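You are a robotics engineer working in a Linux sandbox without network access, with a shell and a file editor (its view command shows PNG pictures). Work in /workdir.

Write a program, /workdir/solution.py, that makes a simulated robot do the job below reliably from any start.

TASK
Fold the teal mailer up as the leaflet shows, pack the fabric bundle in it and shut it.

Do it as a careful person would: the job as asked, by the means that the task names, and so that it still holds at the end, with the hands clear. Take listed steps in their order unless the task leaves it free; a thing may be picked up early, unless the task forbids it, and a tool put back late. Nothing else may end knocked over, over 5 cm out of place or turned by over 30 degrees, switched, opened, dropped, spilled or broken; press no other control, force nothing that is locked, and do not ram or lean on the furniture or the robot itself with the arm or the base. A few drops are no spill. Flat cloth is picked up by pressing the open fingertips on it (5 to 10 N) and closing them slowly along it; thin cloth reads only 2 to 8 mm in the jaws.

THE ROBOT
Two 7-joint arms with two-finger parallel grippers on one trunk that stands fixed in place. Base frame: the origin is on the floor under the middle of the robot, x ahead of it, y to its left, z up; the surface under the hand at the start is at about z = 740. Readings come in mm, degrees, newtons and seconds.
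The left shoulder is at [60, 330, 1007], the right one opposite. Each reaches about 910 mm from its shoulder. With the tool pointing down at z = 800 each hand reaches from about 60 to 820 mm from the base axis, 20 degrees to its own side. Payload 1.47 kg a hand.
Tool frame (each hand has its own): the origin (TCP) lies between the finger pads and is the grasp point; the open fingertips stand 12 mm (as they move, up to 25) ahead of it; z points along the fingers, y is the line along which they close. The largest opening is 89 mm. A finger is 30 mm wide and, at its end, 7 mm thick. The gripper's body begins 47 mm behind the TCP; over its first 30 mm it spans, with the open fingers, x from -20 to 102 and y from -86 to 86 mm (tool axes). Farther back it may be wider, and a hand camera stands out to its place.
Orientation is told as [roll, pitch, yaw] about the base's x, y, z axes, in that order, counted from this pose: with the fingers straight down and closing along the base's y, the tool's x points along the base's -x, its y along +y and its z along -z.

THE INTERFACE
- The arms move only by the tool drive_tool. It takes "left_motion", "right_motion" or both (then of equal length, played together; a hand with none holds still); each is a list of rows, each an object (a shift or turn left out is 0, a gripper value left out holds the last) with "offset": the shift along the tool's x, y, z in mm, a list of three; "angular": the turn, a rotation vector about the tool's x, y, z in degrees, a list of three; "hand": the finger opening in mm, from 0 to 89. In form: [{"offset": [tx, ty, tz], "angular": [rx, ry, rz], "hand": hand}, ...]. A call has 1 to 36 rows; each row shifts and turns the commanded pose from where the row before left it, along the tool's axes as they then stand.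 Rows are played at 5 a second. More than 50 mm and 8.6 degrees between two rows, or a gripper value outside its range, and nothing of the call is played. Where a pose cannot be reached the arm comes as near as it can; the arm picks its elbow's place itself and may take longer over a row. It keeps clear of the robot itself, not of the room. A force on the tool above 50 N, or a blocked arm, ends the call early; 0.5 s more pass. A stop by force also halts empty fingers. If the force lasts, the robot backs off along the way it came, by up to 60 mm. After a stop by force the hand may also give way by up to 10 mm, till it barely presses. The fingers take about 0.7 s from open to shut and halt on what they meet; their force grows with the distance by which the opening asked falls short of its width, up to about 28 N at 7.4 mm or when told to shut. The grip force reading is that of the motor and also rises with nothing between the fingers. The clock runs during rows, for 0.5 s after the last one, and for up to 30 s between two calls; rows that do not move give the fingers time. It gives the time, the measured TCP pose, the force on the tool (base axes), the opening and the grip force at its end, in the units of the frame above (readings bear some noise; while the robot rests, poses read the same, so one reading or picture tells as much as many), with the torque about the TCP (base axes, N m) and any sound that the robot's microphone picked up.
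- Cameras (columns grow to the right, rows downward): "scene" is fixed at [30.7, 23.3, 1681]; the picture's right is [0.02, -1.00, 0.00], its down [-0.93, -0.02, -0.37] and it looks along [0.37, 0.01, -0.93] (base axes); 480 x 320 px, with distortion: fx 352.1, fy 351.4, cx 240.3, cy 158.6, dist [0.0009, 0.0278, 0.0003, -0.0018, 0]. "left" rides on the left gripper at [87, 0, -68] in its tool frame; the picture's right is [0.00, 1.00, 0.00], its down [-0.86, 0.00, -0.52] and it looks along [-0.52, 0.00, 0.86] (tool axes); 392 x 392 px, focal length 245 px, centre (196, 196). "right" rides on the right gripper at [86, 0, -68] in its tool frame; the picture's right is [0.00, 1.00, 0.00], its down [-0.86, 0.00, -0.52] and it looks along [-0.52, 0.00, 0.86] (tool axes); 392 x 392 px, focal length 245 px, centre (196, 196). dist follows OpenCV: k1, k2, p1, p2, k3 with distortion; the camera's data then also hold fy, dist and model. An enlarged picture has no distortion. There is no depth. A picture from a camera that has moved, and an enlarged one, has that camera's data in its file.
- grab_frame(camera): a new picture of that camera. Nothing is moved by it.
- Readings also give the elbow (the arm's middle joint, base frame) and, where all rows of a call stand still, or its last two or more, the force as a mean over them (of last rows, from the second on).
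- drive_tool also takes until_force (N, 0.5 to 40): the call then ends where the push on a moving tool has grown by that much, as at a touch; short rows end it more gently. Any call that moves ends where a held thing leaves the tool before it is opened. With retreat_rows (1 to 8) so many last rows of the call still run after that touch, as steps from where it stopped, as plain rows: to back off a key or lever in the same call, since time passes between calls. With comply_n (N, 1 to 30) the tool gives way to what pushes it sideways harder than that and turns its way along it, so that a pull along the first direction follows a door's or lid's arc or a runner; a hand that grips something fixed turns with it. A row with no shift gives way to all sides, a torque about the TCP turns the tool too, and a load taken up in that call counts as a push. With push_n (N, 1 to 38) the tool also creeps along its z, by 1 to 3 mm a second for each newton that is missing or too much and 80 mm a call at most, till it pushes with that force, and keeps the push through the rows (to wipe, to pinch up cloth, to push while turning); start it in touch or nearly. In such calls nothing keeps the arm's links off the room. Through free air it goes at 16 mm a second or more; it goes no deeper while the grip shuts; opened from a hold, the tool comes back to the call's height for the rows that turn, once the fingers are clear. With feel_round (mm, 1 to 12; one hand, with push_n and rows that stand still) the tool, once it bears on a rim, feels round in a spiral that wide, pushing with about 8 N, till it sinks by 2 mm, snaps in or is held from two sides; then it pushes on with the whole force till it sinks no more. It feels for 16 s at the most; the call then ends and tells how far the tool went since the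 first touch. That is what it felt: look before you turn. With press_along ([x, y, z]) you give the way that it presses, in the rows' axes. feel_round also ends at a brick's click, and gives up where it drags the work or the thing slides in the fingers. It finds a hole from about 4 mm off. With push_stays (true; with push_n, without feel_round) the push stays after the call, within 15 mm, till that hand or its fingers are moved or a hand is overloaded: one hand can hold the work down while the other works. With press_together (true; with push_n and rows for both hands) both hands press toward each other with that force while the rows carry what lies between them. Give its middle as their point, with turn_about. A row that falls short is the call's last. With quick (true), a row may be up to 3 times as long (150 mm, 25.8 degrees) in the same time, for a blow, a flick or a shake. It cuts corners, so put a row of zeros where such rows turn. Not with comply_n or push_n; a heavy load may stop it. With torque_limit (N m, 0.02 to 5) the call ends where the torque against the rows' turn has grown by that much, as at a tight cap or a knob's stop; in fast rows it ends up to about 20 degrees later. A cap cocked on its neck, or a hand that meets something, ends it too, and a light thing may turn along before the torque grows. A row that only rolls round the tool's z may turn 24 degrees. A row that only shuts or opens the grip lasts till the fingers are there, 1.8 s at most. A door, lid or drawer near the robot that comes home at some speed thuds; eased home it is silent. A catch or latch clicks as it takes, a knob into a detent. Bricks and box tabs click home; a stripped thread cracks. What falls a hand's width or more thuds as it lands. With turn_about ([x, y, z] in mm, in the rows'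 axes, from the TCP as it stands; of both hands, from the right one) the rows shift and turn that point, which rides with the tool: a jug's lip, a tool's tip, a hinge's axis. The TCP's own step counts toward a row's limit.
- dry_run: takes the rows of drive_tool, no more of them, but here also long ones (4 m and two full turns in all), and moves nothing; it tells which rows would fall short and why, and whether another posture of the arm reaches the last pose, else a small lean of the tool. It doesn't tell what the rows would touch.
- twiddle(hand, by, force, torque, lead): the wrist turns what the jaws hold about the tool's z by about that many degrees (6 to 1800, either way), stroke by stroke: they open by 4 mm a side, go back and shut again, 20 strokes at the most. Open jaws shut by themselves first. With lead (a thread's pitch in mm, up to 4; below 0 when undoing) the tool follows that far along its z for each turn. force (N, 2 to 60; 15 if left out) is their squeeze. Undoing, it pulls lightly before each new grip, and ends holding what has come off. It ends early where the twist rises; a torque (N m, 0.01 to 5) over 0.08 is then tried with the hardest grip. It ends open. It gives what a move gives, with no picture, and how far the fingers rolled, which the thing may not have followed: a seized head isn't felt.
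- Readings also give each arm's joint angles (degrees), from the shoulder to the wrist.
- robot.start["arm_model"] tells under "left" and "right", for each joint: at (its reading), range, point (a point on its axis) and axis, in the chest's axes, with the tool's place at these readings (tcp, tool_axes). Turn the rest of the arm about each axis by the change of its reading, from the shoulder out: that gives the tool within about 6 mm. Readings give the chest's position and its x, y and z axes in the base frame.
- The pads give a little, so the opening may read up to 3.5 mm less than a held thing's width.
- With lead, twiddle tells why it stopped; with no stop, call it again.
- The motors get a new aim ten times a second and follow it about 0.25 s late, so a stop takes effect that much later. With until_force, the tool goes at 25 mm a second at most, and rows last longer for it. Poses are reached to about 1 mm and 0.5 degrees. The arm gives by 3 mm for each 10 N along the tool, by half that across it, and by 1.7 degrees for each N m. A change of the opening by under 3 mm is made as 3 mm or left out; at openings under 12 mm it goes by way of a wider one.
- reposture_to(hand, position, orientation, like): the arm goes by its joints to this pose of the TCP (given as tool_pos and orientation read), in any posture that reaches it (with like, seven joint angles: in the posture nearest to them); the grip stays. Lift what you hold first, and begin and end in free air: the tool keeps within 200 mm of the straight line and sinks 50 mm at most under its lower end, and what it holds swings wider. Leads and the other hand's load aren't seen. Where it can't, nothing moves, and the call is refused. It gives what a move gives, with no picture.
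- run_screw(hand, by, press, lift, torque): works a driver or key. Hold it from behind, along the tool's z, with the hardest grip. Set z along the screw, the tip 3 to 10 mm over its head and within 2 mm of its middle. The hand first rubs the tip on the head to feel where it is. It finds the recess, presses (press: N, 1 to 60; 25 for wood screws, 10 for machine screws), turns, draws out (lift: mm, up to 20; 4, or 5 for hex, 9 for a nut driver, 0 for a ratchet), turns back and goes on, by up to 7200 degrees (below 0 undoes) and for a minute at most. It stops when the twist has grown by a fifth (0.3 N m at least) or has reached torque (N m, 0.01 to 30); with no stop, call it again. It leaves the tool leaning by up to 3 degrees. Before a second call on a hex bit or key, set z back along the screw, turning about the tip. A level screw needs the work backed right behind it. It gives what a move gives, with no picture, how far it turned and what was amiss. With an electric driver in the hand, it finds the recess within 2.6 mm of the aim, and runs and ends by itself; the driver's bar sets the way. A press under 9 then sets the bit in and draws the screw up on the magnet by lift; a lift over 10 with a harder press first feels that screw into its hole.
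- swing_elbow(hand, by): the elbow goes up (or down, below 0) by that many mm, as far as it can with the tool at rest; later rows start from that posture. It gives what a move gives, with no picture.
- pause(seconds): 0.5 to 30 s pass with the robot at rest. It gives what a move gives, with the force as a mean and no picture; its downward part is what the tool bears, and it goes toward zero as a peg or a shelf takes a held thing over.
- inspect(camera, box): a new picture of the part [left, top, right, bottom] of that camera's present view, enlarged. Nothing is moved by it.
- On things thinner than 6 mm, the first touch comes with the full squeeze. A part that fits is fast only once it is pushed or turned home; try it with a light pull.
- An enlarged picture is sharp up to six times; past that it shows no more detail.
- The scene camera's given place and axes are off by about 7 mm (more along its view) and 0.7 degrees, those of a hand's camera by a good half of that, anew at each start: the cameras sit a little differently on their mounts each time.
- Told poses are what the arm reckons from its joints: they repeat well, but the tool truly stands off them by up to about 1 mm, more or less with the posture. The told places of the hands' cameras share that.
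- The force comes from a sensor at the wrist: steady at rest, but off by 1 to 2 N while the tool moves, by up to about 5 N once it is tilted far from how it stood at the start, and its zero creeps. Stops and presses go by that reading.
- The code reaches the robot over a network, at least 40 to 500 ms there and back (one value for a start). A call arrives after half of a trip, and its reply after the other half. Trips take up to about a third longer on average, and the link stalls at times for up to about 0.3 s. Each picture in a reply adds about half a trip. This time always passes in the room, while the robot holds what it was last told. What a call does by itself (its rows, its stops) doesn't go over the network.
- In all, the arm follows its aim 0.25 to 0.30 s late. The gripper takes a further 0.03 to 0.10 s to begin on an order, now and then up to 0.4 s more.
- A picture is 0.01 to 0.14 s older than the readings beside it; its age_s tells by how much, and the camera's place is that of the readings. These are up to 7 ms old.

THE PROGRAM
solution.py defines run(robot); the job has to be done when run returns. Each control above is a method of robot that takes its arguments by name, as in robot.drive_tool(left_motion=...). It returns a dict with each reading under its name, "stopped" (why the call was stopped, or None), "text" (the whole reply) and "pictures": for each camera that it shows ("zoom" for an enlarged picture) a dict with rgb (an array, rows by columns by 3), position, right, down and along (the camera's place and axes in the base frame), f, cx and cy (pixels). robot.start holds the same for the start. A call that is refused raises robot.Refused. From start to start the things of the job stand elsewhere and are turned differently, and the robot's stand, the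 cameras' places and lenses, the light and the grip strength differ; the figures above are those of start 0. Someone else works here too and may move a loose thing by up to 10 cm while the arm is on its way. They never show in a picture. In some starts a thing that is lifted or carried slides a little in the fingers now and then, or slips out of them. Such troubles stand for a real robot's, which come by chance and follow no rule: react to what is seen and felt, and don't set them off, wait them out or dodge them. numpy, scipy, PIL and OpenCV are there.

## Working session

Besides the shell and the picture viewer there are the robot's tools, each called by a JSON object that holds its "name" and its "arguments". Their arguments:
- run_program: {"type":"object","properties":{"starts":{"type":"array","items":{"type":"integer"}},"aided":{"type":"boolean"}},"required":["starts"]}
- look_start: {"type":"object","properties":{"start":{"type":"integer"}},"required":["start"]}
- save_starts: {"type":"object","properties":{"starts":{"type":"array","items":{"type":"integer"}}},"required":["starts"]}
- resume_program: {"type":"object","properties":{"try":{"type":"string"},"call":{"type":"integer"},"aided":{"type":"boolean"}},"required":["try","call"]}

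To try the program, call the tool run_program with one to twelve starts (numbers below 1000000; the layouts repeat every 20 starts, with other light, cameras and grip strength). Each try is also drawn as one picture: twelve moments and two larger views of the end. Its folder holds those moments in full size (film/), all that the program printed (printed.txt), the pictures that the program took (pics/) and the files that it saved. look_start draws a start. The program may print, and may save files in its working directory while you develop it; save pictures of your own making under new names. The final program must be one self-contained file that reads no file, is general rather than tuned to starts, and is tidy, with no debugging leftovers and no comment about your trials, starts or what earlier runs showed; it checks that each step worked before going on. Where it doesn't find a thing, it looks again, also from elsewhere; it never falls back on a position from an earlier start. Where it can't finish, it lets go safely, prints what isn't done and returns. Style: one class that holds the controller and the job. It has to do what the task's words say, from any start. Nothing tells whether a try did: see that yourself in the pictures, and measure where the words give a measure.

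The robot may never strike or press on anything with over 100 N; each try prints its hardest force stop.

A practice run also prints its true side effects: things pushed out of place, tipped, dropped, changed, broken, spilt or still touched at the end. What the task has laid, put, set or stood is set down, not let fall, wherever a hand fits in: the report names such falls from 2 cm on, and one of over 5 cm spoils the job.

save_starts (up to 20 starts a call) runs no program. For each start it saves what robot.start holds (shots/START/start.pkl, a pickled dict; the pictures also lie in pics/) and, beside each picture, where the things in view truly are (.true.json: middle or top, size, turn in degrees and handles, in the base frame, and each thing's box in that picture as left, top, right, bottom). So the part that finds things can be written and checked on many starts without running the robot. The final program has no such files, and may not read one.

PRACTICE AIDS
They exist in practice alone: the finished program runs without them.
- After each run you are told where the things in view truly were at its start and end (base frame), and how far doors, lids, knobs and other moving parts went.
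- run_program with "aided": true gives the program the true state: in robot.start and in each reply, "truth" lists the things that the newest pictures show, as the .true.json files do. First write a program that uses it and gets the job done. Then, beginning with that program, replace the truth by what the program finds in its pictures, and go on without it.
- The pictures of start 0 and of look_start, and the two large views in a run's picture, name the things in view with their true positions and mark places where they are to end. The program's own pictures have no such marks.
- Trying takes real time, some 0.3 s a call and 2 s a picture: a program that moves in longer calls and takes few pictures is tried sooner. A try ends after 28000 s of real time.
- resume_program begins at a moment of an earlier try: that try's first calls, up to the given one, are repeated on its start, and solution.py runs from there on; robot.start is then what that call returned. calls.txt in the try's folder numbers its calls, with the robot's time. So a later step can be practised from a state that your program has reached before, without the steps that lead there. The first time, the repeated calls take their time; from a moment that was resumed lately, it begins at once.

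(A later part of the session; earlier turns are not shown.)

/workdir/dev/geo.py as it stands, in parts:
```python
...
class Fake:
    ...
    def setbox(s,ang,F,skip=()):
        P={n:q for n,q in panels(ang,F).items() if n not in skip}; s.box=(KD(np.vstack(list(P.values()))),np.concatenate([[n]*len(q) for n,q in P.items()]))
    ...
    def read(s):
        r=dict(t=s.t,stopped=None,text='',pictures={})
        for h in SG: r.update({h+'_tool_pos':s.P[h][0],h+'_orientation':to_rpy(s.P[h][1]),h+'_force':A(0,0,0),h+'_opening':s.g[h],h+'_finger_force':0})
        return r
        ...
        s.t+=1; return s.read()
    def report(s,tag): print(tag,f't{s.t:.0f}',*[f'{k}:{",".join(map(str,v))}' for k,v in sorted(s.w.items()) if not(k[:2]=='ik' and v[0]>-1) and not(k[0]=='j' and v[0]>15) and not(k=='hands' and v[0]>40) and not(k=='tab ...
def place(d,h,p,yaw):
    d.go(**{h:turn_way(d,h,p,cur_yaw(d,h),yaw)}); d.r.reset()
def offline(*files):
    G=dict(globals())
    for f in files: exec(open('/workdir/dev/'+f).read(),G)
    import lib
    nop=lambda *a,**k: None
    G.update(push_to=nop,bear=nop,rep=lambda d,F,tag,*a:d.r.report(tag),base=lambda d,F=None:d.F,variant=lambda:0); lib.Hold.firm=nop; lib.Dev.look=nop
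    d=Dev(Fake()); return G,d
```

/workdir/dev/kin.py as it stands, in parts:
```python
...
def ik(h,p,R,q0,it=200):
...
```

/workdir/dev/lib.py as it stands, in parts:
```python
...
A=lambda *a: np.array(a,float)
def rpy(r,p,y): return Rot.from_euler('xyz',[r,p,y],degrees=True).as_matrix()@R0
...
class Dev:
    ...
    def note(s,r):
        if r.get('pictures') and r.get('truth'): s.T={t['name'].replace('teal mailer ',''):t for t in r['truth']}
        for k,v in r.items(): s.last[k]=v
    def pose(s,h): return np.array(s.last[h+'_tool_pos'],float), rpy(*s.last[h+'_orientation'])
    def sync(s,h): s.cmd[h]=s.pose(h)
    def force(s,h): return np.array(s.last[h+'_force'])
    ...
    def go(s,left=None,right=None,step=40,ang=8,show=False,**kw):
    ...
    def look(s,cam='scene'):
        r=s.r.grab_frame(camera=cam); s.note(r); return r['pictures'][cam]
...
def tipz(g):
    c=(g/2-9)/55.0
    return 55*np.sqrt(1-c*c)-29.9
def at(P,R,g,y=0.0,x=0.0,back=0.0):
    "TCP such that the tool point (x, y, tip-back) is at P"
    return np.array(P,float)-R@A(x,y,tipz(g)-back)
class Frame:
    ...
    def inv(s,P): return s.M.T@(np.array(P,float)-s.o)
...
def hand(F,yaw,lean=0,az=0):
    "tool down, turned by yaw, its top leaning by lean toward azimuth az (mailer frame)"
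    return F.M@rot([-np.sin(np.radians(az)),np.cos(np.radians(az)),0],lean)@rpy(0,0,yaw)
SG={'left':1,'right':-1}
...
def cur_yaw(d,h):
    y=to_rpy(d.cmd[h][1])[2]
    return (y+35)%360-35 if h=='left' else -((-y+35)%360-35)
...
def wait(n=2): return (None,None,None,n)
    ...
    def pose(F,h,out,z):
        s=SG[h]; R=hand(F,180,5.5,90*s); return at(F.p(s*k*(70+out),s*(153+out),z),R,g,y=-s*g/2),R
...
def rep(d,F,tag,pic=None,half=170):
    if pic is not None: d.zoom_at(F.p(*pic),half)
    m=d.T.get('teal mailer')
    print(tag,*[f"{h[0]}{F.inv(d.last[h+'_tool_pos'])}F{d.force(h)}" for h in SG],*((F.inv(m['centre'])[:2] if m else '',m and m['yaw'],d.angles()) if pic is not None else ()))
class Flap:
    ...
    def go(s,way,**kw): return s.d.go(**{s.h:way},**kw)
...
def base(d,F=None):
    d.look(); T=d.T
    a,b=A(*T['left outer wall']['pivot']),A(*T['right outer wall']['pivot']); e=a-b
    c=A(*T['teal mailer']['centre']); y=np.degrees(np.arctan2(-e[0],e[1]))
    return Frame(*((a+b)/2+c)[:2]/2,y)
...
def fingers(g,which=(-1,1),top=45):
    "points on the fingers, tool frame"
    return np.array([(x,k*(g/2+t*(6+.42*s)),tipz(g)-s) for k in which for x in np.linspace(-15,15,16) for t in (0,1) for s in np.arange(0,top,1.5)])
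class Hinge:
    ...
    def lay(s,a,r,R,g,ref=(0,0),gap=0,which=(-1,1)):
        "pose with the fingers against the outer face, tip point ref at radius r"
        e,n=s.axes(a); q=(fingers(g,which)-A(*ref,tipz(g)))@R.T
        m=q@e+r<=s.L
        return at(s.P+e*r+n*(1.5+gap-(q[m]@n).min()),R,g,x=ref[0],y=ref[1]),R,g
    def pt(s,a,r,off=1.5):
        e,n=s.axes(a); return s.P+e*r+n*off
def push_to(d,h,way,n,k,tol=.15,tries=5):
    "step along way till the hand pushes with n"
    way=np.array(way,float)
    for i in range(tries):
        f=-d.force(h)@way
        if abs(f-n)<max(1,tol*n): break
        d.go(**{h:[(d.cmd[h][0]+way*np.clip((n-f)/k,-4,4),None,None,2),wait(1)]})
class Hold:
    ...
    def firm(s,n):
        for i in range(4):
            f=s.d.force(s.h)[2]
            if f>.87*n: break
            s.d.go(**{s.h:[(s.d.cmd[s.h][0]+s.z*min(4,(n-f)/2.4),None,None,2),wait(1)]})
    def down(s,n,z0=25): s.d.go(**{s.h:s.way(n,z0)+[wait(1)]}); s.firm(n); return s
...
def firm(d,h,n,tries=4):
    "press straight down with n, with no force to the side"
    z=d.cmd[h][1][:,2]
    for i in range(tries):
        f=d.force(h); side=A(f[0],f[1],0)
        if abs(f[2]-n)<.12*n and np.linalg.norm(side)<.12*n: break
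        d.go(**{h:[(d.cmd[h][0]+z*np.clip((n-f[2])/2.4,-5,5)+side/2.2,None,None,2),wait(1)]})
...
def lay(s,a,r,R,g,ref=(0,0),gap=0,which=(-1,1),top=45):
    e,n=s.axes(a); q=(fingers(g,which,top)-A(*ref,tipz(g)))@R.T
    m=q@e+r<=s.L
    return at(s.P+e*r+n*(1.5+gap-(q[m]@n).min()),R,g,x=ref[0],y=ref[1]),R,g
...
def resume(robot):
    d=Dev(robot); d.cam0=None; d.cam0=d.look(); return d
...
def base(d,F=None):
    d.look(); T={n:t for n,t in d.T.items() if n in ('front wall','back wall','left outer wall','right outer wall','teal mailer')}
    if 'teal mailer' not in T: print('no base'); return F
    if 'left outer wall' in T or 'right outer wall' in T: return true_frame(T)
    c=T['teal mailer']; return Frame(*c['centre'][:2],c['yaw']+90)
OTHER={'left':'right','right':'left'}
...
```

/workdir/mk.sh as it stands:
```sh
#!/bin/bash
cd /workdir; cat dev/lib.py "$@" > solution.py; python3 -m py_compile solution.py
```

{"name": "resume_program", "arguments": {"try": "032_start15", "call": 93, "aided": true}}

```text
start 15: the program ran to its end; ended at 243 s after 18 calls; force stops 0; side effects: club box is still touched; picture: runs/034_start15/film.png
truly, at the start (base frame, mm): teal mailer middle [398.0, 80.0, 741.0], turned -92.0 degrees; fabric bundle middle [529.0, -235.0, 755.0], turned 160.0 degrees; teal mailer inside top [402.0, 80.0, 743.0], turned -92.0 degrees; teal mailer left outer wall middle [402.0, 207.0, 741.0], turned to 0.0 degrees (shut 90.0, open 0.0); teal mailer left back ear middle [478.0, 201.0, 741.0], turned to 0.0 degrees (shut 90.0, open 0.0); teal mailer left wall top middle [403.0, 234.0, 741.0], turned to 0.0 degrees (shut 90.0, open 0.0); teal mailer left inner wall middle [403.0, 260.0, 741.0], turned to 0.0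 degrees (shut 90.0, open 0.0); teal mailer left front ear middle [325.0, 206.0, 741.0], turned to -0.0 degrees (shut 90.0, open 0.0); teal mailer back wall middle [475.0, 78.0, 741.0], turned to -0.0 degrees (shut 90.0, open 0.0); teal mailer right inner wall middle [392.0, -100.0, 741.0], turned to 0.0 degrees (shut 90.0, open 0.0); teal mailer left lid wing middle [556.0, 184.0, 741.0], turned to 0.0 degrees (shut 90.0, open 0.0); teal mailer right wall top middle [393.0, -74.0, 741.0], turned to 0.0 degrees (shut 90.0, open 0.0); teal mailer front wall middle [320.0, 83.0, 741.0], turned to 0.0 degrees (shut 90.0, open 0.0); teal mailer right back ear middle [470.0, -45.0, 741.0], turned to 0.0 degrees (shut 90.0, open 0.0); teal mailer right outer wall middle [394.0, -47.0, 741.0], turned to 0.0 degrees (shut 90.0, open 0.0); teal mailer lid middle [551.0, 75.0, 741.0], turned to -0.0 degrees (shut 90.0, open 0.0)
truly, at the end (base frame, mm): teal mailer middle [368.0, 61.0, 741.0], turned -93.0 degrees; fabric bundle middle [529.0, -235.0, 755.0], turned 160.0 degrees; teal mailer inside top [372.0, 61.0, 743.0], turned -93.0 degrees; teal mailer front wall middle [310.0, 64.0, 764.0], turned to 78.8 degrees (shut 90.0, open 0.0); teal mailer back wall middle [426.0, 58.0, 765.0], turned to 79.3 degrees (shut 90.0, open 0.0); teal mailer left inner wall middle [377.0, 241.0, 743.0], turned to -1.5 degrees (shut 90.0, open 0.0); teal mailer left wall top middle [376.0, 215.0, 742.0], turned to 4.2 degrees (shut 90.0, open 0.0); teal mailer right front ear middle [327.0, -40.0, 768.0], turned to 82.9 degrees (shut 90.0, open 0.0); teal mailer right back ear middle [398.0, -42.0, 768.0], turned to 85.6 degrees (shut 90.0, open 0.0); teal mailer lid middle [433.0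, 58.0, 840.0], turned to 7.9 degrees (shut 90.0, open 0.0); teal mailer left outer wall middle [374.0, 188.0, 741.0], turned to 0.0 degrees (shut 90.0, open 0.0); teal mailer left front ear middle [338.0, 165.0, 768.0], turned to 84.7 degrees (shut 90.0, open 0.0); teal mailer left back ear middle [408.0, 161.0, 768.0], turned to 85.9 degrees (shut 90.0, open 0.0); teal mailer left lid wing middle [439.0, 166.0, 842.0], turned to 0.1 degrees (shut 90.0, open 0.0); teal mailer right outer wall middle [362.0, -66.0, 742.0], turned to 0.1 degrees (shut 90.0, open 0.0); teal mailer right lid wing middle [428.0, -51.0, 842.0], turned to 0.1 degrees (shut 90.0, open 0.0)
truly, parts that move: teal mailer left outer wall turns from 90 (shut) to 0 (open) degrees: 0 at the start, 0 to 9.6 on the way, 0 at the end; teal mailer left back ear turns from 90 (shut) to 0 (open) degrees: 0 at the start, 0 to 85.9 on the way, 85.9 at the end; teal mailer left wall top turns from 90 (shut) to 0 (open) degrees: 0 at the start, 0 to 20.2 on the way, 4.2 at the end; teal mailer left inner wall turns from 90 (shut) to 0 (open) degrees: 0 at the start, -1.5 to 14.3 on the way, -1.5 at the end; teal mailer left front ear turns from 90 (shut) to 0 (open) degrees: -0 at the start, -0 to 84.7 on the way, 84.7 at the end; teal mailer back wall turns from 90 (shut) to 0 (open) degrees: -0 at the start, -0 to 79.3 on the way, 79.3 at the end; teal mailer right inner wall turns from 90 (shut) to 0 (open) degrees: 0 at the start, 0 to 0 on the way, 0 at the end; teal mailer left lid wing turns from 90 (shut) to 0 (open) degrees: 0 at the start, 0 to 0.1 on the way, 0.1 at the end
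4 [  0.1 215.9  30.7] [0.3, 2.6, -92.5] [2.2 7.9 0. ] [2.0, 1.6, 1.3]
8 [  0.2 215.3  36.9] [0.3, 2.6, -92.6] [2.5 7.6 0.2] [3.4, 4.1, 3.6]
12 [ -0.  214.1  44. ] [0.4, 1.5, -92.7] [2.1 6.8 0.7] [4.2, 7.5, 7.0]
16 [ -0.  212.4  50. ] [0.2, 0.2, -92.8] [1.8 7.1 0.9] [5.7, 10.1, 9.6]
20 [ -0.1 211.1  55.3] [0.4, -1.8, -92.9] [0.2 6.2 1.1] [6.9, 12.6, 12.0]
24 [  0.1 208.7  60.7] [0.2, -3.4, -92.6] [1.4 6.6 1.6] [8.8, 14.8, 14.0]
28 [ -0.1 205.4  66. ] [0.4, -5.2, -92.8] [0.1 3.9 0.6] [9.6, 20.2, 14.3]
32 [ -0.3 200.7  71.1] [0.3, -7.2, -92.8] [ 0.5  0.  -0.4] [0.0, 4.2, -1.5]
```

```bash
cd /workdir; cat > dev/m.py <<'E'
def run(robot):
    d=resume(robot); F=base(d); h='left'; R=hand(F,270,-2,90); d.cmd[h]=(d.cmd[h][0]-A(0.2,3,0.4),R)
    firm(d,'right',27); push_to(d,h,-F.M[:,1],11,1.4)
    r=F.inv(d.cmd[h][0]+R@A(-15,0,tipz(0)))[1]-153.6; print(r)
    B=Hinge(F,(0,153.6,1.5),(0,1,0),(0,0,1),50); W=[]
    for a in range(4,100,4):
        R=hand(F,270,np.interp(a,(10,50),(-2,10)),90); W.append((at(B.pt(a,r,2.3),R,0,x=-15),R,0))
    for i in range(0,24,3):
        d.go(left=W[i:i+3]); d.look()
        print(4*i+12,F.inv(d.last[h+'_tool_pos']),d.force(h),[d.T.get(n,{}).get('now') for n in ('left outer wall','left wall top','left inner wall')])
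    d.go(left=[(d.cmd[h][0]+A(0,25,20),None,None,5),(d.cmd[h][0]+A(0,75,50),None,None,5)]); rep(d,F,'free',(0,100,30),110)
E
./mk.sh dev/s3.py dev/m.py
```

```text
(no output)
```

{"name": "resume_program", "arguments": {"try": "032_start15", "call": 93, "aided": true}}

```text
start 15: the program ran to its end; ended at 251 s after 22 calls; force stops 0; side effects: club box is still touched; picture: runs/035_start15/film.png
truly, at the start (base frame, mm): teal mailer middle [398.0, 80.0, 741.0], turned -92.0 degrees; fabric bundle middle [529.0, -235.0, 755.0], turned 160.0 degrees; teal mailer inside top [402.0, 80.0, 743.0], turned -92.0 degrees; teal mailer left outer wall middle [402.0, 207.0, 741.0], turned to 0.0 degrees (shut 90.0, open 0.0); teal mailer left back ear middle [478.0, 201.0, 741.0], turned to 0.0 degrees (shut 90.0, open 0.0); teal mailer left wall top middle [403.0, 234.0, 741.0], turned to 0.0 degrees (shut 90.0, open 0.0); teal mailer left inner wall middle [403.0, 260.0, 741.0], turned to 0.0 degrees (shut 90.0, open 0.0); teal mailer left front ear middle [325.0, 206.0, 741.0], turned to -0.0 degrees (shut 90.0, open 0.0); teal mailer back wall middle [475.0, 78.0, 741.0], turned to -0.0 degrees (shut 90.0, open 0.0); teal mailer right inner wall middle [392.0, -100.0, 741.0], turned to 0.0 degrees (shut 90.0, open 0.0); teal mailer left lid wing middle [556.0, 184.0, 741.0], turned to 0.0 degrees (shut 90.0, open 0.0); teal mailer right wall top middle [393.0, -74.0, 741.0], turned to 0.0 degrees (shut 90.0, open 0.0); teal mailer front wall middle [320.0, 83.0, 741.0], turned to 0.0 degrees (shut 90.0, open 0.0); teal mailer right back ear middle [470.0, -45.0, 741.0], turned to 0.0 degrees (shut 90.0, open 0.0); teal mailer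 right outer wall middle [394.0, -47.0, 741.0], turned to 0.0 degrees (shut 90.0, open 0.0); teal mailer lid middle [551.0, 75.0, 741.0], turned to -0.0 degrees (shut 90.0, open 0.0)
truly, at the end (base frame, mm): teal mailer middle [368.0, 61.0, 741.0], turned -93.0 degrees; fabric bundle middle [529.0, -235.0, 755.0], turned 160.0 degrees; teal mailer inside top [372.0, 60.0, 743.0], turned -93.0 degrees; teal mailer front wall middle [310.0, 63.0, 764.0], turned to 78.8 degrees (shut 90.0, open 0.0); teal mailer back wall middle [426.0, 58.0, 765.0], turned to 79.3 degrees (shut 90.0, open 0.0); teal mailer right front ear middle [327.0, -40.0, 768.0], turned to 82.9 degrees (shut 90.0, open 0.0); teal mailer right back ear middle [398.0, -43.0, 768.0], turned to 85.6 degrees (shut 90.0, open 0.0); teal mailer lid middle [433.0, 57.0, 840.0], turned to 7.9 degrees (shut 90.0, open 0.0); teal mailer left front ear middle [338.0, 164.0, 768.0], turned to 84.7 degrees (shut 90.0, open 0.0); teal mailer right outer wall middle [362.0, -66.0, 742.0], turned to 0.1 degrees (shut 90.0, open 0.0); teal mailer left back ear middle [408.0, 160.0, 768.0], turned to 85.9 degrees (shut 90.0, open 0.0); teal mailer left inner wall middle [377.0, 236.0, 756.0], turned to 31.9 degrees (shut 90.0, open 0.0); teal mailer right lid wing middle [428.0, -51.0, 842.0], turned to 0.1 degrees (shut 90.0, open 0.0); teal mailer left outer wall middle [374.0, 187.0, 742.0], turned to 0.0 degrees (shut 90.0, open 0.0); teal mailer left wall top middle [376.0, 214.0, 742.0], turned to 5.5 degrees (shut 90.0, open 0.0); teal mailer left lid wing middle [439.0, 166.0, 842.0], turned to 0.1 degrees (shut 90.0, open 0.0)
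truly, parts that move: teal mailer left outer wall turns from 90 (shut) to 0 (open) degrees: 0 at the start, 0 to 13.3 on the way, 0 at the end; teal mailer left back ear turns from 90 (shut) to 0 (open) degrees: 0 at the start, 0 to 85.9 on the way, 85.9 at the end; teal mailer left wall top turns from 90 (shut) to 0 (open) degrees: 0 at the start, 0 to 18.6 on the way, 5.5 at the end; teal mailer left inner wall turns from 90 (shut) to 0 (open) degrees: 0 at the start, 0 to 65.6 on the way, 31.9 at the end; teal mailer left front ear turns from 90 (shut) to 0 (open) degrees: -0 at the start, -0 to 84.7 on the way, 84.7 at the end; teal mailer back wall turns from 90 (shut) to 0 (open) degrees: -0 at the start, -0 to 79.3 on the way, 79.3 at the end; teal mailer right inner wall turns from 90 (shut) to 0 (open) degrees: 0 at the start, 0 to 0 on the way, 0 at the end; teal mailer left lid wing turns from 90 (shut) to 0 (open) degrees: 0 at the start, 0 to 0.1 on the way, 0.1 at the end
42.14942015971576
12 [  0.  215.2  33.6] [ 2.3 11.3  0.5] [0.4, 5.0, 4.8]
24 [ -0.1 214.2  41.7] [ 1.6 11.9  2.4] [-0.0, 10.7, 11.0]
36 [ -0.1 212.2  48.3] [ 0.4 12.6  4.4] [-0.0, 14.7, 17.3]
48 [  0.6 203.5  53.5] [0.8 3.7 0.8] [5.6, 12.9, 30.7]
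60 [ -0.  196.   58.2] [0.7 2.6 0.3] [10.3, 14.9, 34.1]
72 [ -0.1 188.1  61.9] [0.6 2.3 0.3] [11.9, 16.5, 41.1]
84 [  0.4 179.7  64.6] [0.1 2.7 0.2] [13.3, 17.5, 49.3]
96 [  0.4 171.1  65.2] [1.1 2.7 0.4] [13.1, 18.6, 65.6]
free l[ -4.7 245.1 114.6]F[ 0.4  0.  -0.4] r[ -4.3 -11.4  28.9]F[-0.8 -2.3 25.5] [0. 0.] -93.0 BW=79 FW=79 LBE=86 LFE=85 LIW=32 LWT=6 L=8 RBE=86 RFE=83
```

```bash
cd /workdir
cat >> dev/lib.py <<'E'
def fly(d,F,top=240,**to):
    "to: hand=(pose, yaw): up, over (turning at the hand's own side) and down to the pose"
    turn=[h for h in to if abs(F.yaw+to[h][1]-cur_yaw(d,h))>60]; z=F.o[2]+top
    if turn:
        d.go(step=48,**{h:[(A(*d.cmd[h][0][:2],max(d.cmd[h][0][2],z)),None),(F.p(10,210*SG[h],290),rpy(0,0,cur_yaw(d,h)))] for h in turn})
        for h in turn:
            y=F.yaw+to[h][1]; r=d.r.reposture_to(hand=h,position=F.p(10,210*SG[h],290).tolist(),orientation=[0,0,(y+180)%360-180],like=[18,-10,0,130,0,60,-162+abs(y)]); d.note(r); d.sync(h)
            print('reposture',h,r['t'],r.get(h+'_joint angles'))
    ways={}
    for h,(w,yaw) in to.items():
        p=d.cmd[h][0]; ways[h]=[(A(p[0],p[1],max(p[2],z)),None),(A(w[0][0],w[0][1],z),w[1],w[2]),w]
    d.go(step=48,ang=8.4,**ways)
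E
python3 - <<'E'
s=open('/workdir/dev/geo.py').read()
s=s.replace("    def report(s","""    def reposture_to(s,hand,position,orientation,like):
        s.P[hand]=(A(*position),rpy(*orientation)); s.q[hand]=kin.ik(hand,*s.P[hand],like)[0]; s.t+=3; return s.read()
    def report(s""")
open('/workdir/dev/geo.py','w').write(s)
E
cat > dev/s3.py <<'E'
def chain(F,h,t1,t2,u=0):
    s=SG[h]; D=lambda a: A(0,s*np.cos(np.radians(a)),np.sin(np.radians(a)))
    return Hinge(F,A(u,103.2*s,1.5)+47*D(t1)+6.8*D(t1+t2),(0,s,0),(0,0,1),50)
def roll_way(F,h,u=-3):
    s=SG[h]; out=[]
    for t1,psi in [(a,np.interp(a,(40,90),(55,80))) for a in range(40,90,7)]+[(90,b) for b in range(80,181,10)]:
        W=chain(F,h,t1,np.interp(psi,(140,180),(15,70)),u)
        lean=np.interp(psi,(100,170),(18,0)); R=hand(F,s*lean*.7,lean,90*s)
        for g in range(54,5,-1):
            p=W.lay(t1+psi,36,R,g,ref=(0,-s*g/2),which=(-s,))[0]
            if t1<90 or ((p+fingers(g,(s,))@R.T-F.o)@F.M[:,1]*s).min()<106: break
        out.append((p,R,g))
    return out
def side(d,F,h):
    s=SG[h]; o=OTHER[h]; go=lambda p=None,q=None: d.go(**{h:p,o:q}); see=(0,100*s,30); V=F.M[:,1]*s
    H=Hold(d,F,o,0,-22*s,-270*s,14,-125*s,0); R=hand(F,270*s,-2,90*s); P=lambda v,z,R=R: (at(F.p(0,v*s,z),R,0,x=-15),R,0)
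    fly(d,F,top=130,**{h:(P(212,25),270*s),o:(H.pose(30),-270*s)})
    d.sync(h); d.sync(o); H.down(27)
    go([P(212,4)+(3,),P(212,-2)+(2,),wait(1)]); push_to(d,h,(0,0,-1),3,2.5)
    z=d.cmd[h][0][2]-P(0,0)[0][2]; n=11
    go([P(204,z)+(2,),P(204-n/1.4,z)+(3,),wait(1)]); push_to(d,h,-V,n,1.4); rep(d,F,'edge')
    r=s*F.inv(d.cmd[h][0]+R@A(-15,0,tipz(0)))[1]-153.6; print('r',r,'z',z)
    B=Hinge(F,(0,153.6*s,1.5),(0,s,0),(0,0,1),50); lean=lambda a: hand(F,270*s,a,90*s)
    arc=lambda a: (at(B.pt(a,r,1.5-z),lean(np.interp(a,(10,50),(-2,10))),0,x=-15),lean(np.interp(a,(10,50),(-2,10))),0)
    go([arc(a) for a in range(4,85,4)]+[wait(1)]); rep(d,F,'84',see,110)
    go([P(185,42,lean(14)),P(205,30,lean(20)),P(205,13,lean(24)),P(170,13,lean(24))+(4,),wait(1)]); rep(d,F,'root',see,110)
    C=Hinge(F,(0,103.2*s,1.5),(0,s,0),(0,0,1),50)
    root=lambda a: (at(C.pt(a,np.interp(a,(12,60,100),(60,58,52)),0),lean(np.interp(a,(50,100),(24,8))),0,x=-15),lean(np.interp(a,(50,100),(24,8))),0)
    go([root(a) for a in range(12,55,6)]+[wait(1)]); rep(d,F,'55',see,110)
    go([root(a) for a in range(60,97,6)]+[wait(1)]); rep(d,F,'96',see,110)
    go([P(108,70,lean(8))+(3,),P(95,80,lean(8))+(3,),P(70,75,lean(5))+(3,),P(62,55,lean(5))+(3,),P(64,35,lean(5))+(3,),wait(1)]); rep(d,F,'curl',see,110)
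    go([P(66,60,lean(5))+(2,),P(90,90,lean(5))+(3,),P(130,110,lean(5))+(3,)]); rep(d,F,'free',see,110)
def roll(d,F,h):
    s=SG[h]; o=OTHER[h]; go=lambda p=None,q=None: d.go(**{h:p,o:q}); see=(0,100*s,30); V=F.M[:,1]*s
    W=roll_way(F,h)
    fly(d,F,top=150,**{h:((W[0][0]+V*15,)+W[0][1:],12*s)}); d.sync(h)
    for a,b in ((0,9),(9,13),(13,16),(16,19)): go(W[a:b]+[wait(1)]); rep(d,F,f'roll {b} g{d.last[h+"_opening"]}',see,110)
    go([(None,None,0,4)]); rep(d,F,f'shut g{d.last[h+"_opening"]}',see,110)
    go([(None,None,30,3),(d.cmd[h][0]+A(0,0,80),None)]); rep(d,F,'done',see,110)
E
cat > dev/c2.py <<'E'
from geo import *
G,d=offline('s3.py'); d.F=F=Frame(368,60,-3)
for w in G['roll_way'](F,'left')[::3]: print(F.inv(w[0]+w[1]@A(0,-w[2]/2,tipz(w[2]))),F.inv(w[0]+w[1]@A(0,w[2]/2,tipz(w[2]))),w[2])
place(d,'left',F.p(-19,178,141),270); place(d,'right',F.p(-10,-15,126),-270); d.go(right=[(None,None,0)])
d.r.setbox(dict(FW=82,BW=82,L=8,LBE=86,LFE=86,RBE=86,RFE=86),F,skip=('LOW','LIW','LWT'))
for h in ('left',): G['side'](d,F,h); G['roll'](d,F,h)
E
cat > dev/m.py <<'E'
def run(robot):
    d=resume(robot)
    for h in ('left',): F=base(d); side(d,F,h); roll(d,F,h)
E
./mk.sh dev/s3.py dev/m.py
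cd dev; time python3 c2.py | sed 's/table:28,r,knuckle//'
```

```text
[ -3.  149.8  74. ] [-14.8 200.   57.7] 54
[ -3.  111.7  82.2] [-14.8 161.8  65.9] 54
[-3.  76.3 70.3] [-14.8 126.5  54. ] 54
[-3.  65.4 57.6] [-13.3 109.1  43.4] 47
[-3.  68.7 39.7] [ -9.4 108.2  30.7] 41
[-3.  79.9 24.5] [ -4.7 106.7  22. ] 27
[-3.  95.3 14.8] [ -3.  105.3  14.8] 10
edge t27 joint r:12,7 r.camera-RFE:7 r.finger-base:-1 table:26,r,knuckle
r 42.542857142857144 z -2.0
84 t32 table:26,r,knuckle
root t35 table:26,r,knuckle
55 t38 table:26,r,knuckle
96 t40 l.body-LLW:4 table:26,r,knuckle
curl t44 hands:24,body,body l.body-L:4 l.body-LLW:4 l.body-TF:4 l.finger-LBE:7 l.finger-LFE:7 table:26,r,knuckle
free t47 hands:28,body,body l.body-L:4 l.body-LLW:4 l.body-TF:4 table:26,r,knuckle
reposture left 52.0000000000001 None
roll 9 g46.0 t57 hands:29,knuckle,body joint l:0,7 l.finger-LFE:5 table:26,r,knuckle
roll 13 g41.0 t59 hands:22,knuckle,body joint l:7,7 l.finger-LBE:6 l.finger-LFE:2 table:26,r,knuckle
roll 16 g27.0 t61 hands:21,knuckle,body joint l:13,7 l.finger-LBE:2 l.finger-LFE:2 table:26,r,knuckle
roll 19 g10.0 t63 hands:21,body,body l.finger-LBE:0 l.finger-LFE:1 table:26,r,knuckle
shut g0.0 t65 hands:23,body,body l.finger-LBE:-1 l.finger-LFE:-1 table:26,r,knuckle
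done t67 hands:22,knuckle,body table:26,r,knuckle
real	0m25.647s
user	0m25.251s
sys	0m0.468s
```

```bash
cd /workdir; python3 - <<'E'
s=open('dev/s3.py').read()
a=s.index("    go([P(108,70"); b=s.index("def roll(d")
s=s[:a]+"    go([root(a) for a in range(86,45,-10)]+[P(175,60,lean(15))+(3,)]); rep(d,F,'free',see,110)\n"+s[b:]
s=s.replace("np.interp(a,(40,90),(55,80))) for a in range(40,90,7)]+[(90,b) for b in range(80,181,10)]","np.interp(a,(35,90),(30,50))) for a in range(34,90,8)]+[(90,b) for b in range(50,181,10)]")
s=s.replace("R=hand(F,s*lean*.7,lean,90*s)","R=hand(F,s*(lean*.7+np.interp(t1,(50,90),(12,0))),lean,90*s)").replace("((0,9),(9,13),(13,16),(16,19))","((0,8),(8,12),(12,16),(16,19),(19,21))").replace("12*s)}","24*s)}")
open('dev/s3.py','w').write(s)
E
./mk.sh dev/s3.py dev/m.py
```

```text
(no output)
```

{"name": "resume_program", "arguments": {"try": "031_start15", "call": 83, "aided": true}}

```text
start 15: the program ran to its end; ended at 272 s after 36 calls; force stops 0; side effects: club box is still touched; picture: runs/036_start15/film.png
truly, at the start (base frame, mm): teal mailer middle [398.0, 80.0, 741.0], turned -92.0 degrees; fabric bundle middle [529.0, -235.0, 755.0], turned 160.0 degrees; teal mailer inside top [402.0, 80.0, 743.0], turned -92.0 degrees; teal mailer left outer wall middle [402.0, 207.0, 741.0], turned to 0.0 degrees (shut 90.0, open 0.0); teal mailer left back ear middle [478.0, 201.0, 741.0], turned to 0.0 degrees (shut 90.0, open 0.0); teal mailer left wall top middle [403.0, 234.0, 741.0], turned to 0.0 degrees (shut 90.0, open 0.0); teal mailer left inner wall middle [403.0, 260.0, 741.0], turned to 0.0 degrees (shut 90.0, open 0.0); teal mailer left front ear middle [325.0, 206.0, 741.0], turned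 to -0.0 degrees (shut 90.0, open 0.0); teal mailer back wall middle [475.0, 78.0, 741.0], turned to -0.0 degrees (shut 90.0, open 0.0); teal mailer right inner wall middle [392.0, -100.0, 741.0], turned to 0.0 degrees (shut 90.0, open 0.0); teal mailer left lid wing middle [556.0, 184.0, 741.0], turned to 0.0 degrees (shut 90.0, open 0.0); teal mailer right wall top middle [393.0, -74.0, 741.0], turned to 0.0 degrees (shut 90.0, open 0.0); teal mailer front wall middle [320.0, 83.0, 741.0], turned to 0.0 degrees (shut 90.0, open 0.0); teal mailer right back ear middle [470.0, -45.0, 741.0], turned to 0.0 degrees (shut 90.0, open 0.0); teal mailer right outer wall middle [394.0, -47.0, 741.0], turned to 0.0 degrees (shut 90.0, open 0.0); teal mailer lid middle [551.0, 75.0, 741.0], turned to -0.0 degrees (shut 90.0, open 0.0)
truly, at the end (base frame, mm): teal mailer middle [368.0, 62.0, 741.0], turned -93.0 degrees; fabric bundle middle [529.0, -235.0, 755.0], turned 160.0 degrees; teal mailer inside top [372.0, 61.0, 743.0], turned -93.0 degrees; teal mailer front wall middle [311.0, 65.0, 764.0], turned to 80.8 degrees (shut 90.0, open 0.0); teal mailer back wall middle [426.0, 59.0, 765.0], turned to 80.8 degrees (shut 90.0, open 0.0); teal mailer left inner wall middle [374.0, 176.0, 796.0], turned to 70.9 degrees (shut 90.0, open 0.0); teal mailer left lid wing middle [437.0, 167.0, 842.0], turned to 0.1 degrees (shut 90.0, open 0.0); teal mailer left wall top middle [375.0, 195.0, 782.0], turned to 27.5 degrees (shut 90.0, open 0.0); teal mailer left front ear middle [339.0, 165.0, 767.0], turned to 84.8 degrees (shut 90.0, open 0.0); teal mailer right front ear middle [328.0, -39.0, 767.0], turned to 82.9 degrees (shut 90.0, open 0.0); teal mailer lid middle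 [431.0, 58.0, 840.0], turned to 7.8 degrees (shut 90.0, open 0.0); teal mailer right back ear middle [398.0, -42.0, 767.0], turned to 85.5 degrees (shut 90.0, open 0.0); teal mailer left back ear middle [408.0, 161.0, 767.0], turned to 86.0 degrees (shut 90.0, open 0.0); teal mailer left outer wall middle [375.0, 180.0, 760.0], turned to 51.0 degrees (shut 90.0, open 0.0); teal mailer right outer wall middle [362.0, -65.0, 742.0], turned to 0.1 degrees (shut 90.0, open 0.0); teal mailer tuck flap middle [433.0, 58.0, 913.0], turned to 1.0 degrees (shut 90.0, open 0.0)
truly, parts that move: teal mailer left outer wall turns from 90 (shut) to 0 (open) degrees: 0 at the start, 0 to 93.8 on the way, 51 at the end; teal mailer left back ear turns from 90 (shut) to 0 (open) degrees: 0 at the start, 0 to 110.8 on the way, 86 at the end; teal mailer left wall top turns from 90 (shut) to 0 (open) degrees: 0 at the start, 0 to 56.8 on the way, 27.5 at the end; teal mailer left inner wall turns from 90 (shut) to 0 (open) degrees: 0 at the start, 0 to 126.7 on the way, 70.9 at the end; teal mailer left front ear turns from 90 (shut) to 0 (open) degrees: -0 at the start, -0 to 109.1 on the way, 84.8 at the end; teal mailer back wall turns from 90 (shut) to 0 (open) degrees: -0 at the start, -0 to 80.8 on the way, 80.8 at the end; teal mailer right inner wall turns from 90 (shut) to 0 (open) degrees: 0 at the start, 0 to 0 on the way, 0 at the end; teal mailer left lid wing turns from 90 (shut) to 0 (open) degrees: 0 at the start, 0 to 0.1 on the way, 0.1 at the end
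edge l[ -0.3 216.6  24.7]F[ 2.2 12.   2. ] r[-3.2 -9.9 28.9]F[-0.9 -2.2 25.7]
r 42.54285714285717 z -0.8799999999999955
84 l[  0.2 180.8  65. ]F[0.1 2.7 0.6] r[ -3.2 -10.1  28.9]F[-0.8 -2.2 25.7] [0.1 0. ] -93.0 BW=79 FW=79 LBE=86 LFE=85 LIW=51 LOW=14 LWT=16 L=8 RBE=86 RFE=83
root l[ -0.3 194.2  28.7]F[ 0.2  0.9 -0.5] r[ -3.2 -10.1  28.9]F[-0.7 -2.2 25.6] [0.1 0. ] -93.0 BW=79 FW=79 LBE=86 LFE=85 LIW=38 LOW=7 LWT=9 L=8 RBE=86 RFE=83
55 l[ -0.1 161.8  66.5]F[0.3 3.2 1.5] r[ -3.2 -10.1  28.9]F[-0.6 -2.2 25.5] [0.1 0. ] -93.0 BW=79 FW=79 LBE=86 LFE=85 LIW=31 LOW=51 LWT=8 L=8 RBE=86 RFE=83
96 l[ -0.  118.5  76.5]F[0.1 4.9 3.7] r[ -3.2 -10.1  28.9]F[-0.5 -2.1 25.5] [0.1 0. ] -93.0 BW=79 FW=79 LBE=111 LFE=109 LIW=25 LOW=94 LWT=7 L=8 RBE=86 RFE=83
free l[ -0.4 196.9  80.3]F[ 0.2  0.1 -0.2] r[ -3.1 -10.1  28.9]F[-0.5 -2.1 25.6] [0.1 0. ] -93.0 BW=79 FW=79 LBE=86 LFE=85 LIW=24 LOW=48 LWT=4 L=8 RBE=86 RFE=83
reposture left 250.6 [22.5, -28.9, -9.9, 133.2, -4.8, 75.4, -143.8]
roll 8 g34.0 l[ -6.5 100.1  99.4]F[-0.3  0.8  0.2] r[ -3.1 -10.   28.9]F[-0.4 -2.  25.7] [0.1 0. ] -93.0 BW=79 FW=79 LBE=90 LFE=90 LIW=39 LOW=90 LWT=11 L=8 RBE=86 RFE=83
roll 12 g47.2 l[-7.6 94.4 72.5]F[ 1.2 -0.5  2.3] r[ -3.1 -10.   28.9]F[-0.2 -2.3 25.3] [0.1 0. ] -93.0 BW=79 FW=79 LBE=90 LFE=90 LIW=71 LOW=90 LWT=17 L=8 RBE=86 RFE=83
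roll 16 g36.0 l[-4.7 93.7 54.8]F[0.5 0.8 1.3] r[ -3.1 -10.   28.9]F[-0.4 -2.2 25.7] [0.1 0. ] -93.0 BW=79 FW=79 LBE=89 LFE=89 LIW=114 LOW=89 LWT=14 L=8 RBE=86 RFE=83
roll 19 g23.2 l[-2.3 95.  47.9]F[-2.6 -1.2  6.5] r[ -3.1 -10.   28.9]F[ 0.  -2.1 25.5] [0.1 0. ] -93.0 BW=79 FW=79 LBE=90 LFE=90 LIW=126 LOW=90 LWT=25 L=8 RBE=86 RFE=83
roll 21 g14.8 l[-1.8 97.8 42.6]F[-1.7 -2.6  6.8] r[-3.  -9.9 28.9]F[ 0.1 -2.  25.6] [0. 1.] -93.0 BW=80 FW=79 LBE=90 LFE=90 LIW=123 LOW=90 LWT=46 L=8 RBE=86 RFE=83
shut g9.6 l[ -1.4 100.5  40.6]F[0.2 1.2 3.3] r[-3.  -9.9 28.9]F[ 0.  -2.2 25.5] [0. 1.] -93.0 BW=80 FW=80 LBE=90 LFE=90 LIW=122 LOW=91 LWT=57 L=8 RBE=86 RFE=83
done l[ -2.9 100.4 119.1]F[-0.1  0.1 -0.4] r[-3.  -9.8 28.9]F[ 0.2 -2.  25.5] [0. 1.] -93.0 BW=81 FW=81 LBE=86 LFE=85 LIW=71 LOW=51 LWT=28 L=8 RBE=86 RFE=83 TF=1
```

```bash
cd /workdir; grep -n "" runs/036_start15/calls.txt | sed -n 96,104p; cat > dev/m.py <<'E'
def run(robot):
    d=resume(robot); F=base(d); h='left'; s=1; see=(0,100,30); go=lambda p: d.go(left=p)
    lean=lambda a: hand(F,270*s,a,90*s); P=lambda v,z,R: (at(F.p(0,v*s,z),R,0,x=-15),R,0)
    go([P(108,55,lean(4))+(2,),P(106,59,lean(0))+(2,),P(94,58,lean(0))+(4,),wait(1)]); rep(d,F,'a',see,80)
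    go([P(86,54,lean(0))+(3,),wait(1)]); rep(d,F,'b',see,80)
    go([P(82,46,lean(0))+(3,),wait(1)]); rep(d,F,'c',see,80)
    push_to(d,h,(0,0,-1),24,2.5); rep(d,F,'d',see,80)
    go([P(84,56,lean(0))+(3,),P(110,80,lean(0))+(4,),P(150,100,lean(0))+(3,)]); rep(d,F,'free',see,80)
    roll(d,F,h)
E
sed -i 's/np.interp(psi,(140,180),(15,70))/np.interp(psi,(50,110),(40,85))/; s/np.interp(a,(35,90),(30,50))) for a in range(34,90,8)\]+\[(90,b) for b in range(50,181,10)\]/np.interp(a,(35,90),(60,70))) for a in range(34,90,8)]+[(90,b) for b in range(70,181,10)]/; s/((0,8),(8,12),(12,16),(16,19),(19,21))/((0,10),(10,14),(14,17),(17,19))/' dev/s3.py; ./mk.sh dev/s3.py dev/m.py
```

```text
96:96 232.1 s inspect
97:97 235.0 s drive_tool
98:98 235.5 s inspect
99:99 238.2 s drive_tool
100:100 238.7 s inspect
101:101 241.4 s drive_tool
102:102 241.9 s inspect
103:103 245.4 s drive_tool
104:104 250.6 s reposture_to
```

```bash
cd /workdir; python3 - <<'E'
s=open('dev/m.py').read()
s=s.replace("    go([P(108,55","    C=Hinge(F,(0,103.2*s,1.5),(0,s,0),(0,0,1),50); R=lean(9.28); d.cmd[h]=(at(C.pt(96,52.6,0),R,0,x=-15),R)\n    go([P(108,55")
open('dev/m.py','w').write(s)
E
./mk.sh dev/s3.py dev/m.py
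```

```text
(no output)
```

{"name": "resume_program", "arguments": {"try": "036_start15", "call": 100, "aided": true}}

```text
start 15: the program ran to its end; ended at 285 s after 28 calls; force stops 2, the hardest at 55 N; side effects: club box is still touched; picture: runs/037_start15/film.png
truly, at the start (base frame, mm): teal mailer middle [398.0, 80.0, 741.0], turned -92.0 degrees; fabric bundle middle [529.0, -235.0, 755.0], turned 160.0 degrees; teal mailer inside top [402.0, 80.0, 743.0], turned -92.0 degrees; teal mailer left outer wall middle [402.0, 207.0, 741.0], turned to 0.0 degrees (shut 90.0, open 0.0); teal mailer left back ear middle [478.0, 201.0, 741.0], turned to 0.0 degrees (shut 90.0, open 0.0); teal mailer left wall top middle [403.0, 234.0, 741.0], turned to 0.0 degrees (shut 90.0, open 0.0); teal mailer left inner wall middle [403.0, 260.0, 741.0], turned to 0.0 degrees (shut 90.0, open 0.0); teal mailer left front ear middle [325.0, 206.0, 741.0], turned to -0.0 degrees (shut 90.0, open 0.0); teal mailer back wall middle [475.0, 78.0, 741.0], turned to -0.0 degrees (shut 90.0, open 0.0); teal mailer right inner wall middle [392.0, -100.0, 741.0], turned to 0.0 degrees (shut 90.0, open 0.0); teal mailer left lid wing middle [556.0, 184.0, 741.0], turned to 0.0 degrees (shut 90.0, open 0.0); teal mailer right wall top middle [393.0, -74.0, 741.0], turned to 0.0 degrees (shut 90.0, open 0.0); teal mailer front wall middle [320.0, 83.0, 741.0], turned to 0.0 degrees (shut 90.0, open 0.0); teal mailer right back ear middle [470.0, -45.0, 741.0], turned to 0.0 degrees (shut 90.0, open 0.0); teal mailer right outer wall middle [394.0, -47.0, 741.0], turned to 0.0 degrees (shut 90.0, open 0.0); teal mailer lid middle [551.0, 75.0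, 741.0], turned to -0.0 degrees (shut 90.0, open 0.0)
truly, at the end (base frame, mm): teal mailer middle [374.0, 55.0, 741.0], turned -91.0 degrees; fabric bundle middle [529.0, -235.0, 755.0], turned 160.0 degrees; teal mailer inside top [378.0, 55.0, 743.0], turned -91.0 degrees; teal mailer front wall middle [312.0, 56.0, 763.0], turned to 69.6 degrees (shut 90.0, open 0.0); teal mailer back wall middle [437.0, 53.0, 764.0], turned to 68.9 degrees (shut 90.0, open 0.0); teal mailer left inner wall middle [377.0, 163.0, 805.0], turned to 36.9 degrees (shut 90.0, open 0.0); teal mailer right front ear middle [332.0, -47.0, 770.0], turned to 82.7 degrees (shut 90.0, open 0.0); teal mailer left lid wing middle [460.0, 162.0, 838.0], turned to 0.1 degrees (shut 90.0, open 0.0); teal mailer right back ear middle [412.0, -48.0, 771.0], turned to 85.4 degrees (shut 90.0, open 0.0); teal mailer left wall top middle [377.0, 180.0, 786.0], turned to 38.8 degrees (shut 90.0, open 0.0); teal mailer left front ear middle [337.0, 157.0, 770.0], turned to 86.4 degrees (shut 90.0, open 0.0); teal mailer lid middle [458.0, 53.0, 836.0], turned to 7.5 degrees (shut 90.0, open 0.0); teal mailer left back ear middle [417.0, 155.0, 771.0], turned to 86.0 degrees (shut 90.0, open 0.0); teal mailer left outer wall middle [377.0, 170.0, 762.0], turned to 61.1 degrees (shut 90.0, open 0.0); teal mailer tuck flap middle [474.0, 52.0, 907.0], turned to 1.0 degrees (shut 90.0, open 0.0); teal mailer right lid wing middle [455.0, -56.0, 838.0], turned to 0.1 degrees (shut 90.0, open 0.0)
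truly, parts that move: teal mailer left outer wall turns from 90 (shut) to 0 (open) degrees: 0 at the start, 0 to 106.2 on the way, 61.1 at the end; teal mailer left back ear turns from 90 (shut) to 0 (open) degrees: 0 at the start, 0 to 149.8 on the way, 86 at the end; teal mailer left wall top turns from 90 (shut) to 0 (open) degrees: 0 at the start, 0 to 72 on the way, 38.8 at the end; teal mailer left inner wall turns from 90 (shut) to 0 (open) degrees: 0 at the start, 0 to 70.2 on the way, 36.9 at the end; teal mailer left front ear turns from 90 (shut) to 0 (open) degrees: -0 at the start, -0 to 150.1 on the way, 86.4 at the end; teal mailer back wall turns from 90 (shut) to 0 (open) degrees: -0 at the start, -0 to 79.3 on the way, 68.9 at the end; teal mailer right inner wall turns from 90 (shut) to 0 (open) degrees: 0 at the start, 0 to 0 on the way, 0 at the end; teal mailer left lid wing turns from 90 (shut) to 0 (open) degrees: 0 at the start, 0 to 0.1 on the way, 0.1 at the end
a l[ -0.4 111.4  83. ]F[0.1 4.6 0.4] r[ -3.5 -10.3  28.9]F[-0.7 -2.4 25.8] [-0.1 -0.2] -93.0 BW=79 FW=78 LBE=114 LFE=113 LIW=27 LOW=94 LWT=11 L=8 RBE=86 RFE=83 TF=1
b l[  0.2 103.1  81. ]F[-0.6  4.4  5.9] r[ -3.5 -10.4  28.9]F[-0.5 -2.2 25.8] [-0.1 -0.2] -93.0 BW=74 FW=75 LBE=147 LFE=148 LIW=36 LOW=101 LWT=17 L=8 RBE=86 RFE=83 TF=1
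c l[ 0.5 95.6 74.3]F[-5.1  1.4 12.4] r[ -3.5 -10.4  28.9]F[-0.3 -2.2 25.3] [-0.1 -0.2] -93.0 BW=70 FW=71 LBE=148 LFE=148 LIW=24 LOW=104 LWT=63 L=8 RBE=86 RFE=83 TF=1
d l[ 1.3 93.7 72.4]F[-11.7  -1.1  25.1] r[ -3.4 -10.4  28.9]F[ 0.1 -1.5 25.4] [ 0.9 -0.2] -93.0 BW=68 FW=68 LBE=150 LFE=150 LIW=11 LOW=106 LWT=72 L=8 RBE=86 RFE=83 TF=1
free l[ -1.1 165.6 124.6]F[ 0.   0.1 -0.2] r[ -3.3 -10.3  28.9]F[-0.2 -2.3 25.9] [ 0.9 -0.2] -93.0 BW=67 FW=69 LBE=86 LFE=86 LIW=22 LOW=61 LWT=39 L=8 RBE=86 RFE=83 TF=1
reposture left 265.6 [22.7, -28.9, -10.1, 133.2, -5.0, 75.1, -143.9]
roll 10 g53.6 l[-8.7 91.9 68.5]F[-2.   1.8  5.5] r[ -3.2 -10.2  28.9]F[ 0.  -1.8 25.5] [ 0.9 -0.2] -93.0 BW=68 FW=71 LBE=110 LFE=110 LIW=35 LOW=96 LWT=49 L=8 RBE=86 RFE=83 TF=1
roll 14 g52.0 l[-6.9 90.9 61.1]F[-17.4  11.5  39. ] r[ -3.2 -10.3  28.9]F[ 0.9 -1.5 24.8] [ 0.9 -0.2] -93.0 BW=68 FW=69 LBE=118 LFE=121 LIW=70 LOW=100 LWT=34 L=8 RBE=86 RFE=83 TF=1
STOP stopped in row 3 (left hand): the force on the tool passed its limit at 54 N (the readings
roll 17 g40.8 l[-3.7 89.  66.7]F[-5.4  4.2 17.9] r[ -2.  -10.7  29.9]F[ 0.  -1.2  3.6] [ 4. -2.] -92.0 BW=68 FW=69 LBE=118 LFE=121 LIW=66 LOW=99 LWT=36 L=8 RBE=86 RFE=83 TF=1
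STOP stopped in row 2 (left hand): the force on the tool passed its limit at 55 N (the readings
roll 19 g16.8 l[-1.9 88.9 74. ]F[-2.9  0.8  7.1] r[ -1.9 -10.5  30.2]F[ 0.3 -0.1  0.7] [ 5. -3.] -92.0 BW=68 FW=69 LBE=117 LFE=119 LIW=53 LOW=98 LWT=43 L=8 RBE=86 RFE=83 TF=1
shut g5.2 l[-1.2 88.7 75.9]F[-1.8  0.5  9.8] r[-1.6 -9.9 29.9]F[0.4 0.2 1.3] [ 6.1 -3.9] -91.0 BW=68 FW=69 LBE=121 LFE=121 LIW=45 LOW=99 LWT=47 L=8 RBE=85 RFE=83 TF=1
done l[ -2.2  90.7 151.5]F[ 0.  -0.1 -0.1] r[ -1.6 -10.   29.9]F[ 0.  -0.6  1.6] [ 6.2 -5.9] -91.0 BW=69 FW=70 LBE=86 LFE=86 LIW=37 LOW=61 LWT=39 L=8 RBE=85 RFE=83 TF=1
```

```bash
cd /workdir
cat > dev/m.py <<'E'
def run(robot):
    d=resume(robot); F=base(d); h='left'; R=hand(F,270,-2,90); d.cmd[h]=(d.cmd[h][0]-A(0.2,3,0.4),R)
    firm(d,'right',27); push_to(d,h,-F.M[:,1],8,1.4)
    r=F.inv(d.cmd[h][0]+R@A(-15,0,tipz(0)))[1]-153.6; print(r)
    B=Hinge(F,(0,153.6,1.5),(0,1,0),(0,0,1),50); W=[]; lean=lambda a: hand(F,270,a,90); P=lambda v,z,R: (at(F.p(0,v,z),R,0,x=-15),R,0)
    for a in range(3,28,3):
        R=lean(np.interp(a,(6,24),(-2,16))); W.append((at(B.pt(a,r,2.3),R,0,x=-15),R,0))
    W+=[P(v,19.5,R) for v in range(191,130,-4)]+[P(128,z,R) for z in (18,16,14)]
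    for i in range(0,len(W),3):
        d.go(left=W[i:i+3]); d.look()
        print(F.inv(d.cmd[h][0]+d.cmd[h][1]@A(-15,0,tipz(0))),d.force(h),[d.T.get(n,{}).get('now') for n in ('left outer wall','left wall top','left inner wall')])
    d.go(left=[P(200,25,R)+(8,),P(240,80,R)]); rep(d,F,'free',(0,100,30),110)
E
./mk.sh dev/s3.py dev/m.py
```

```text
(no output)
```

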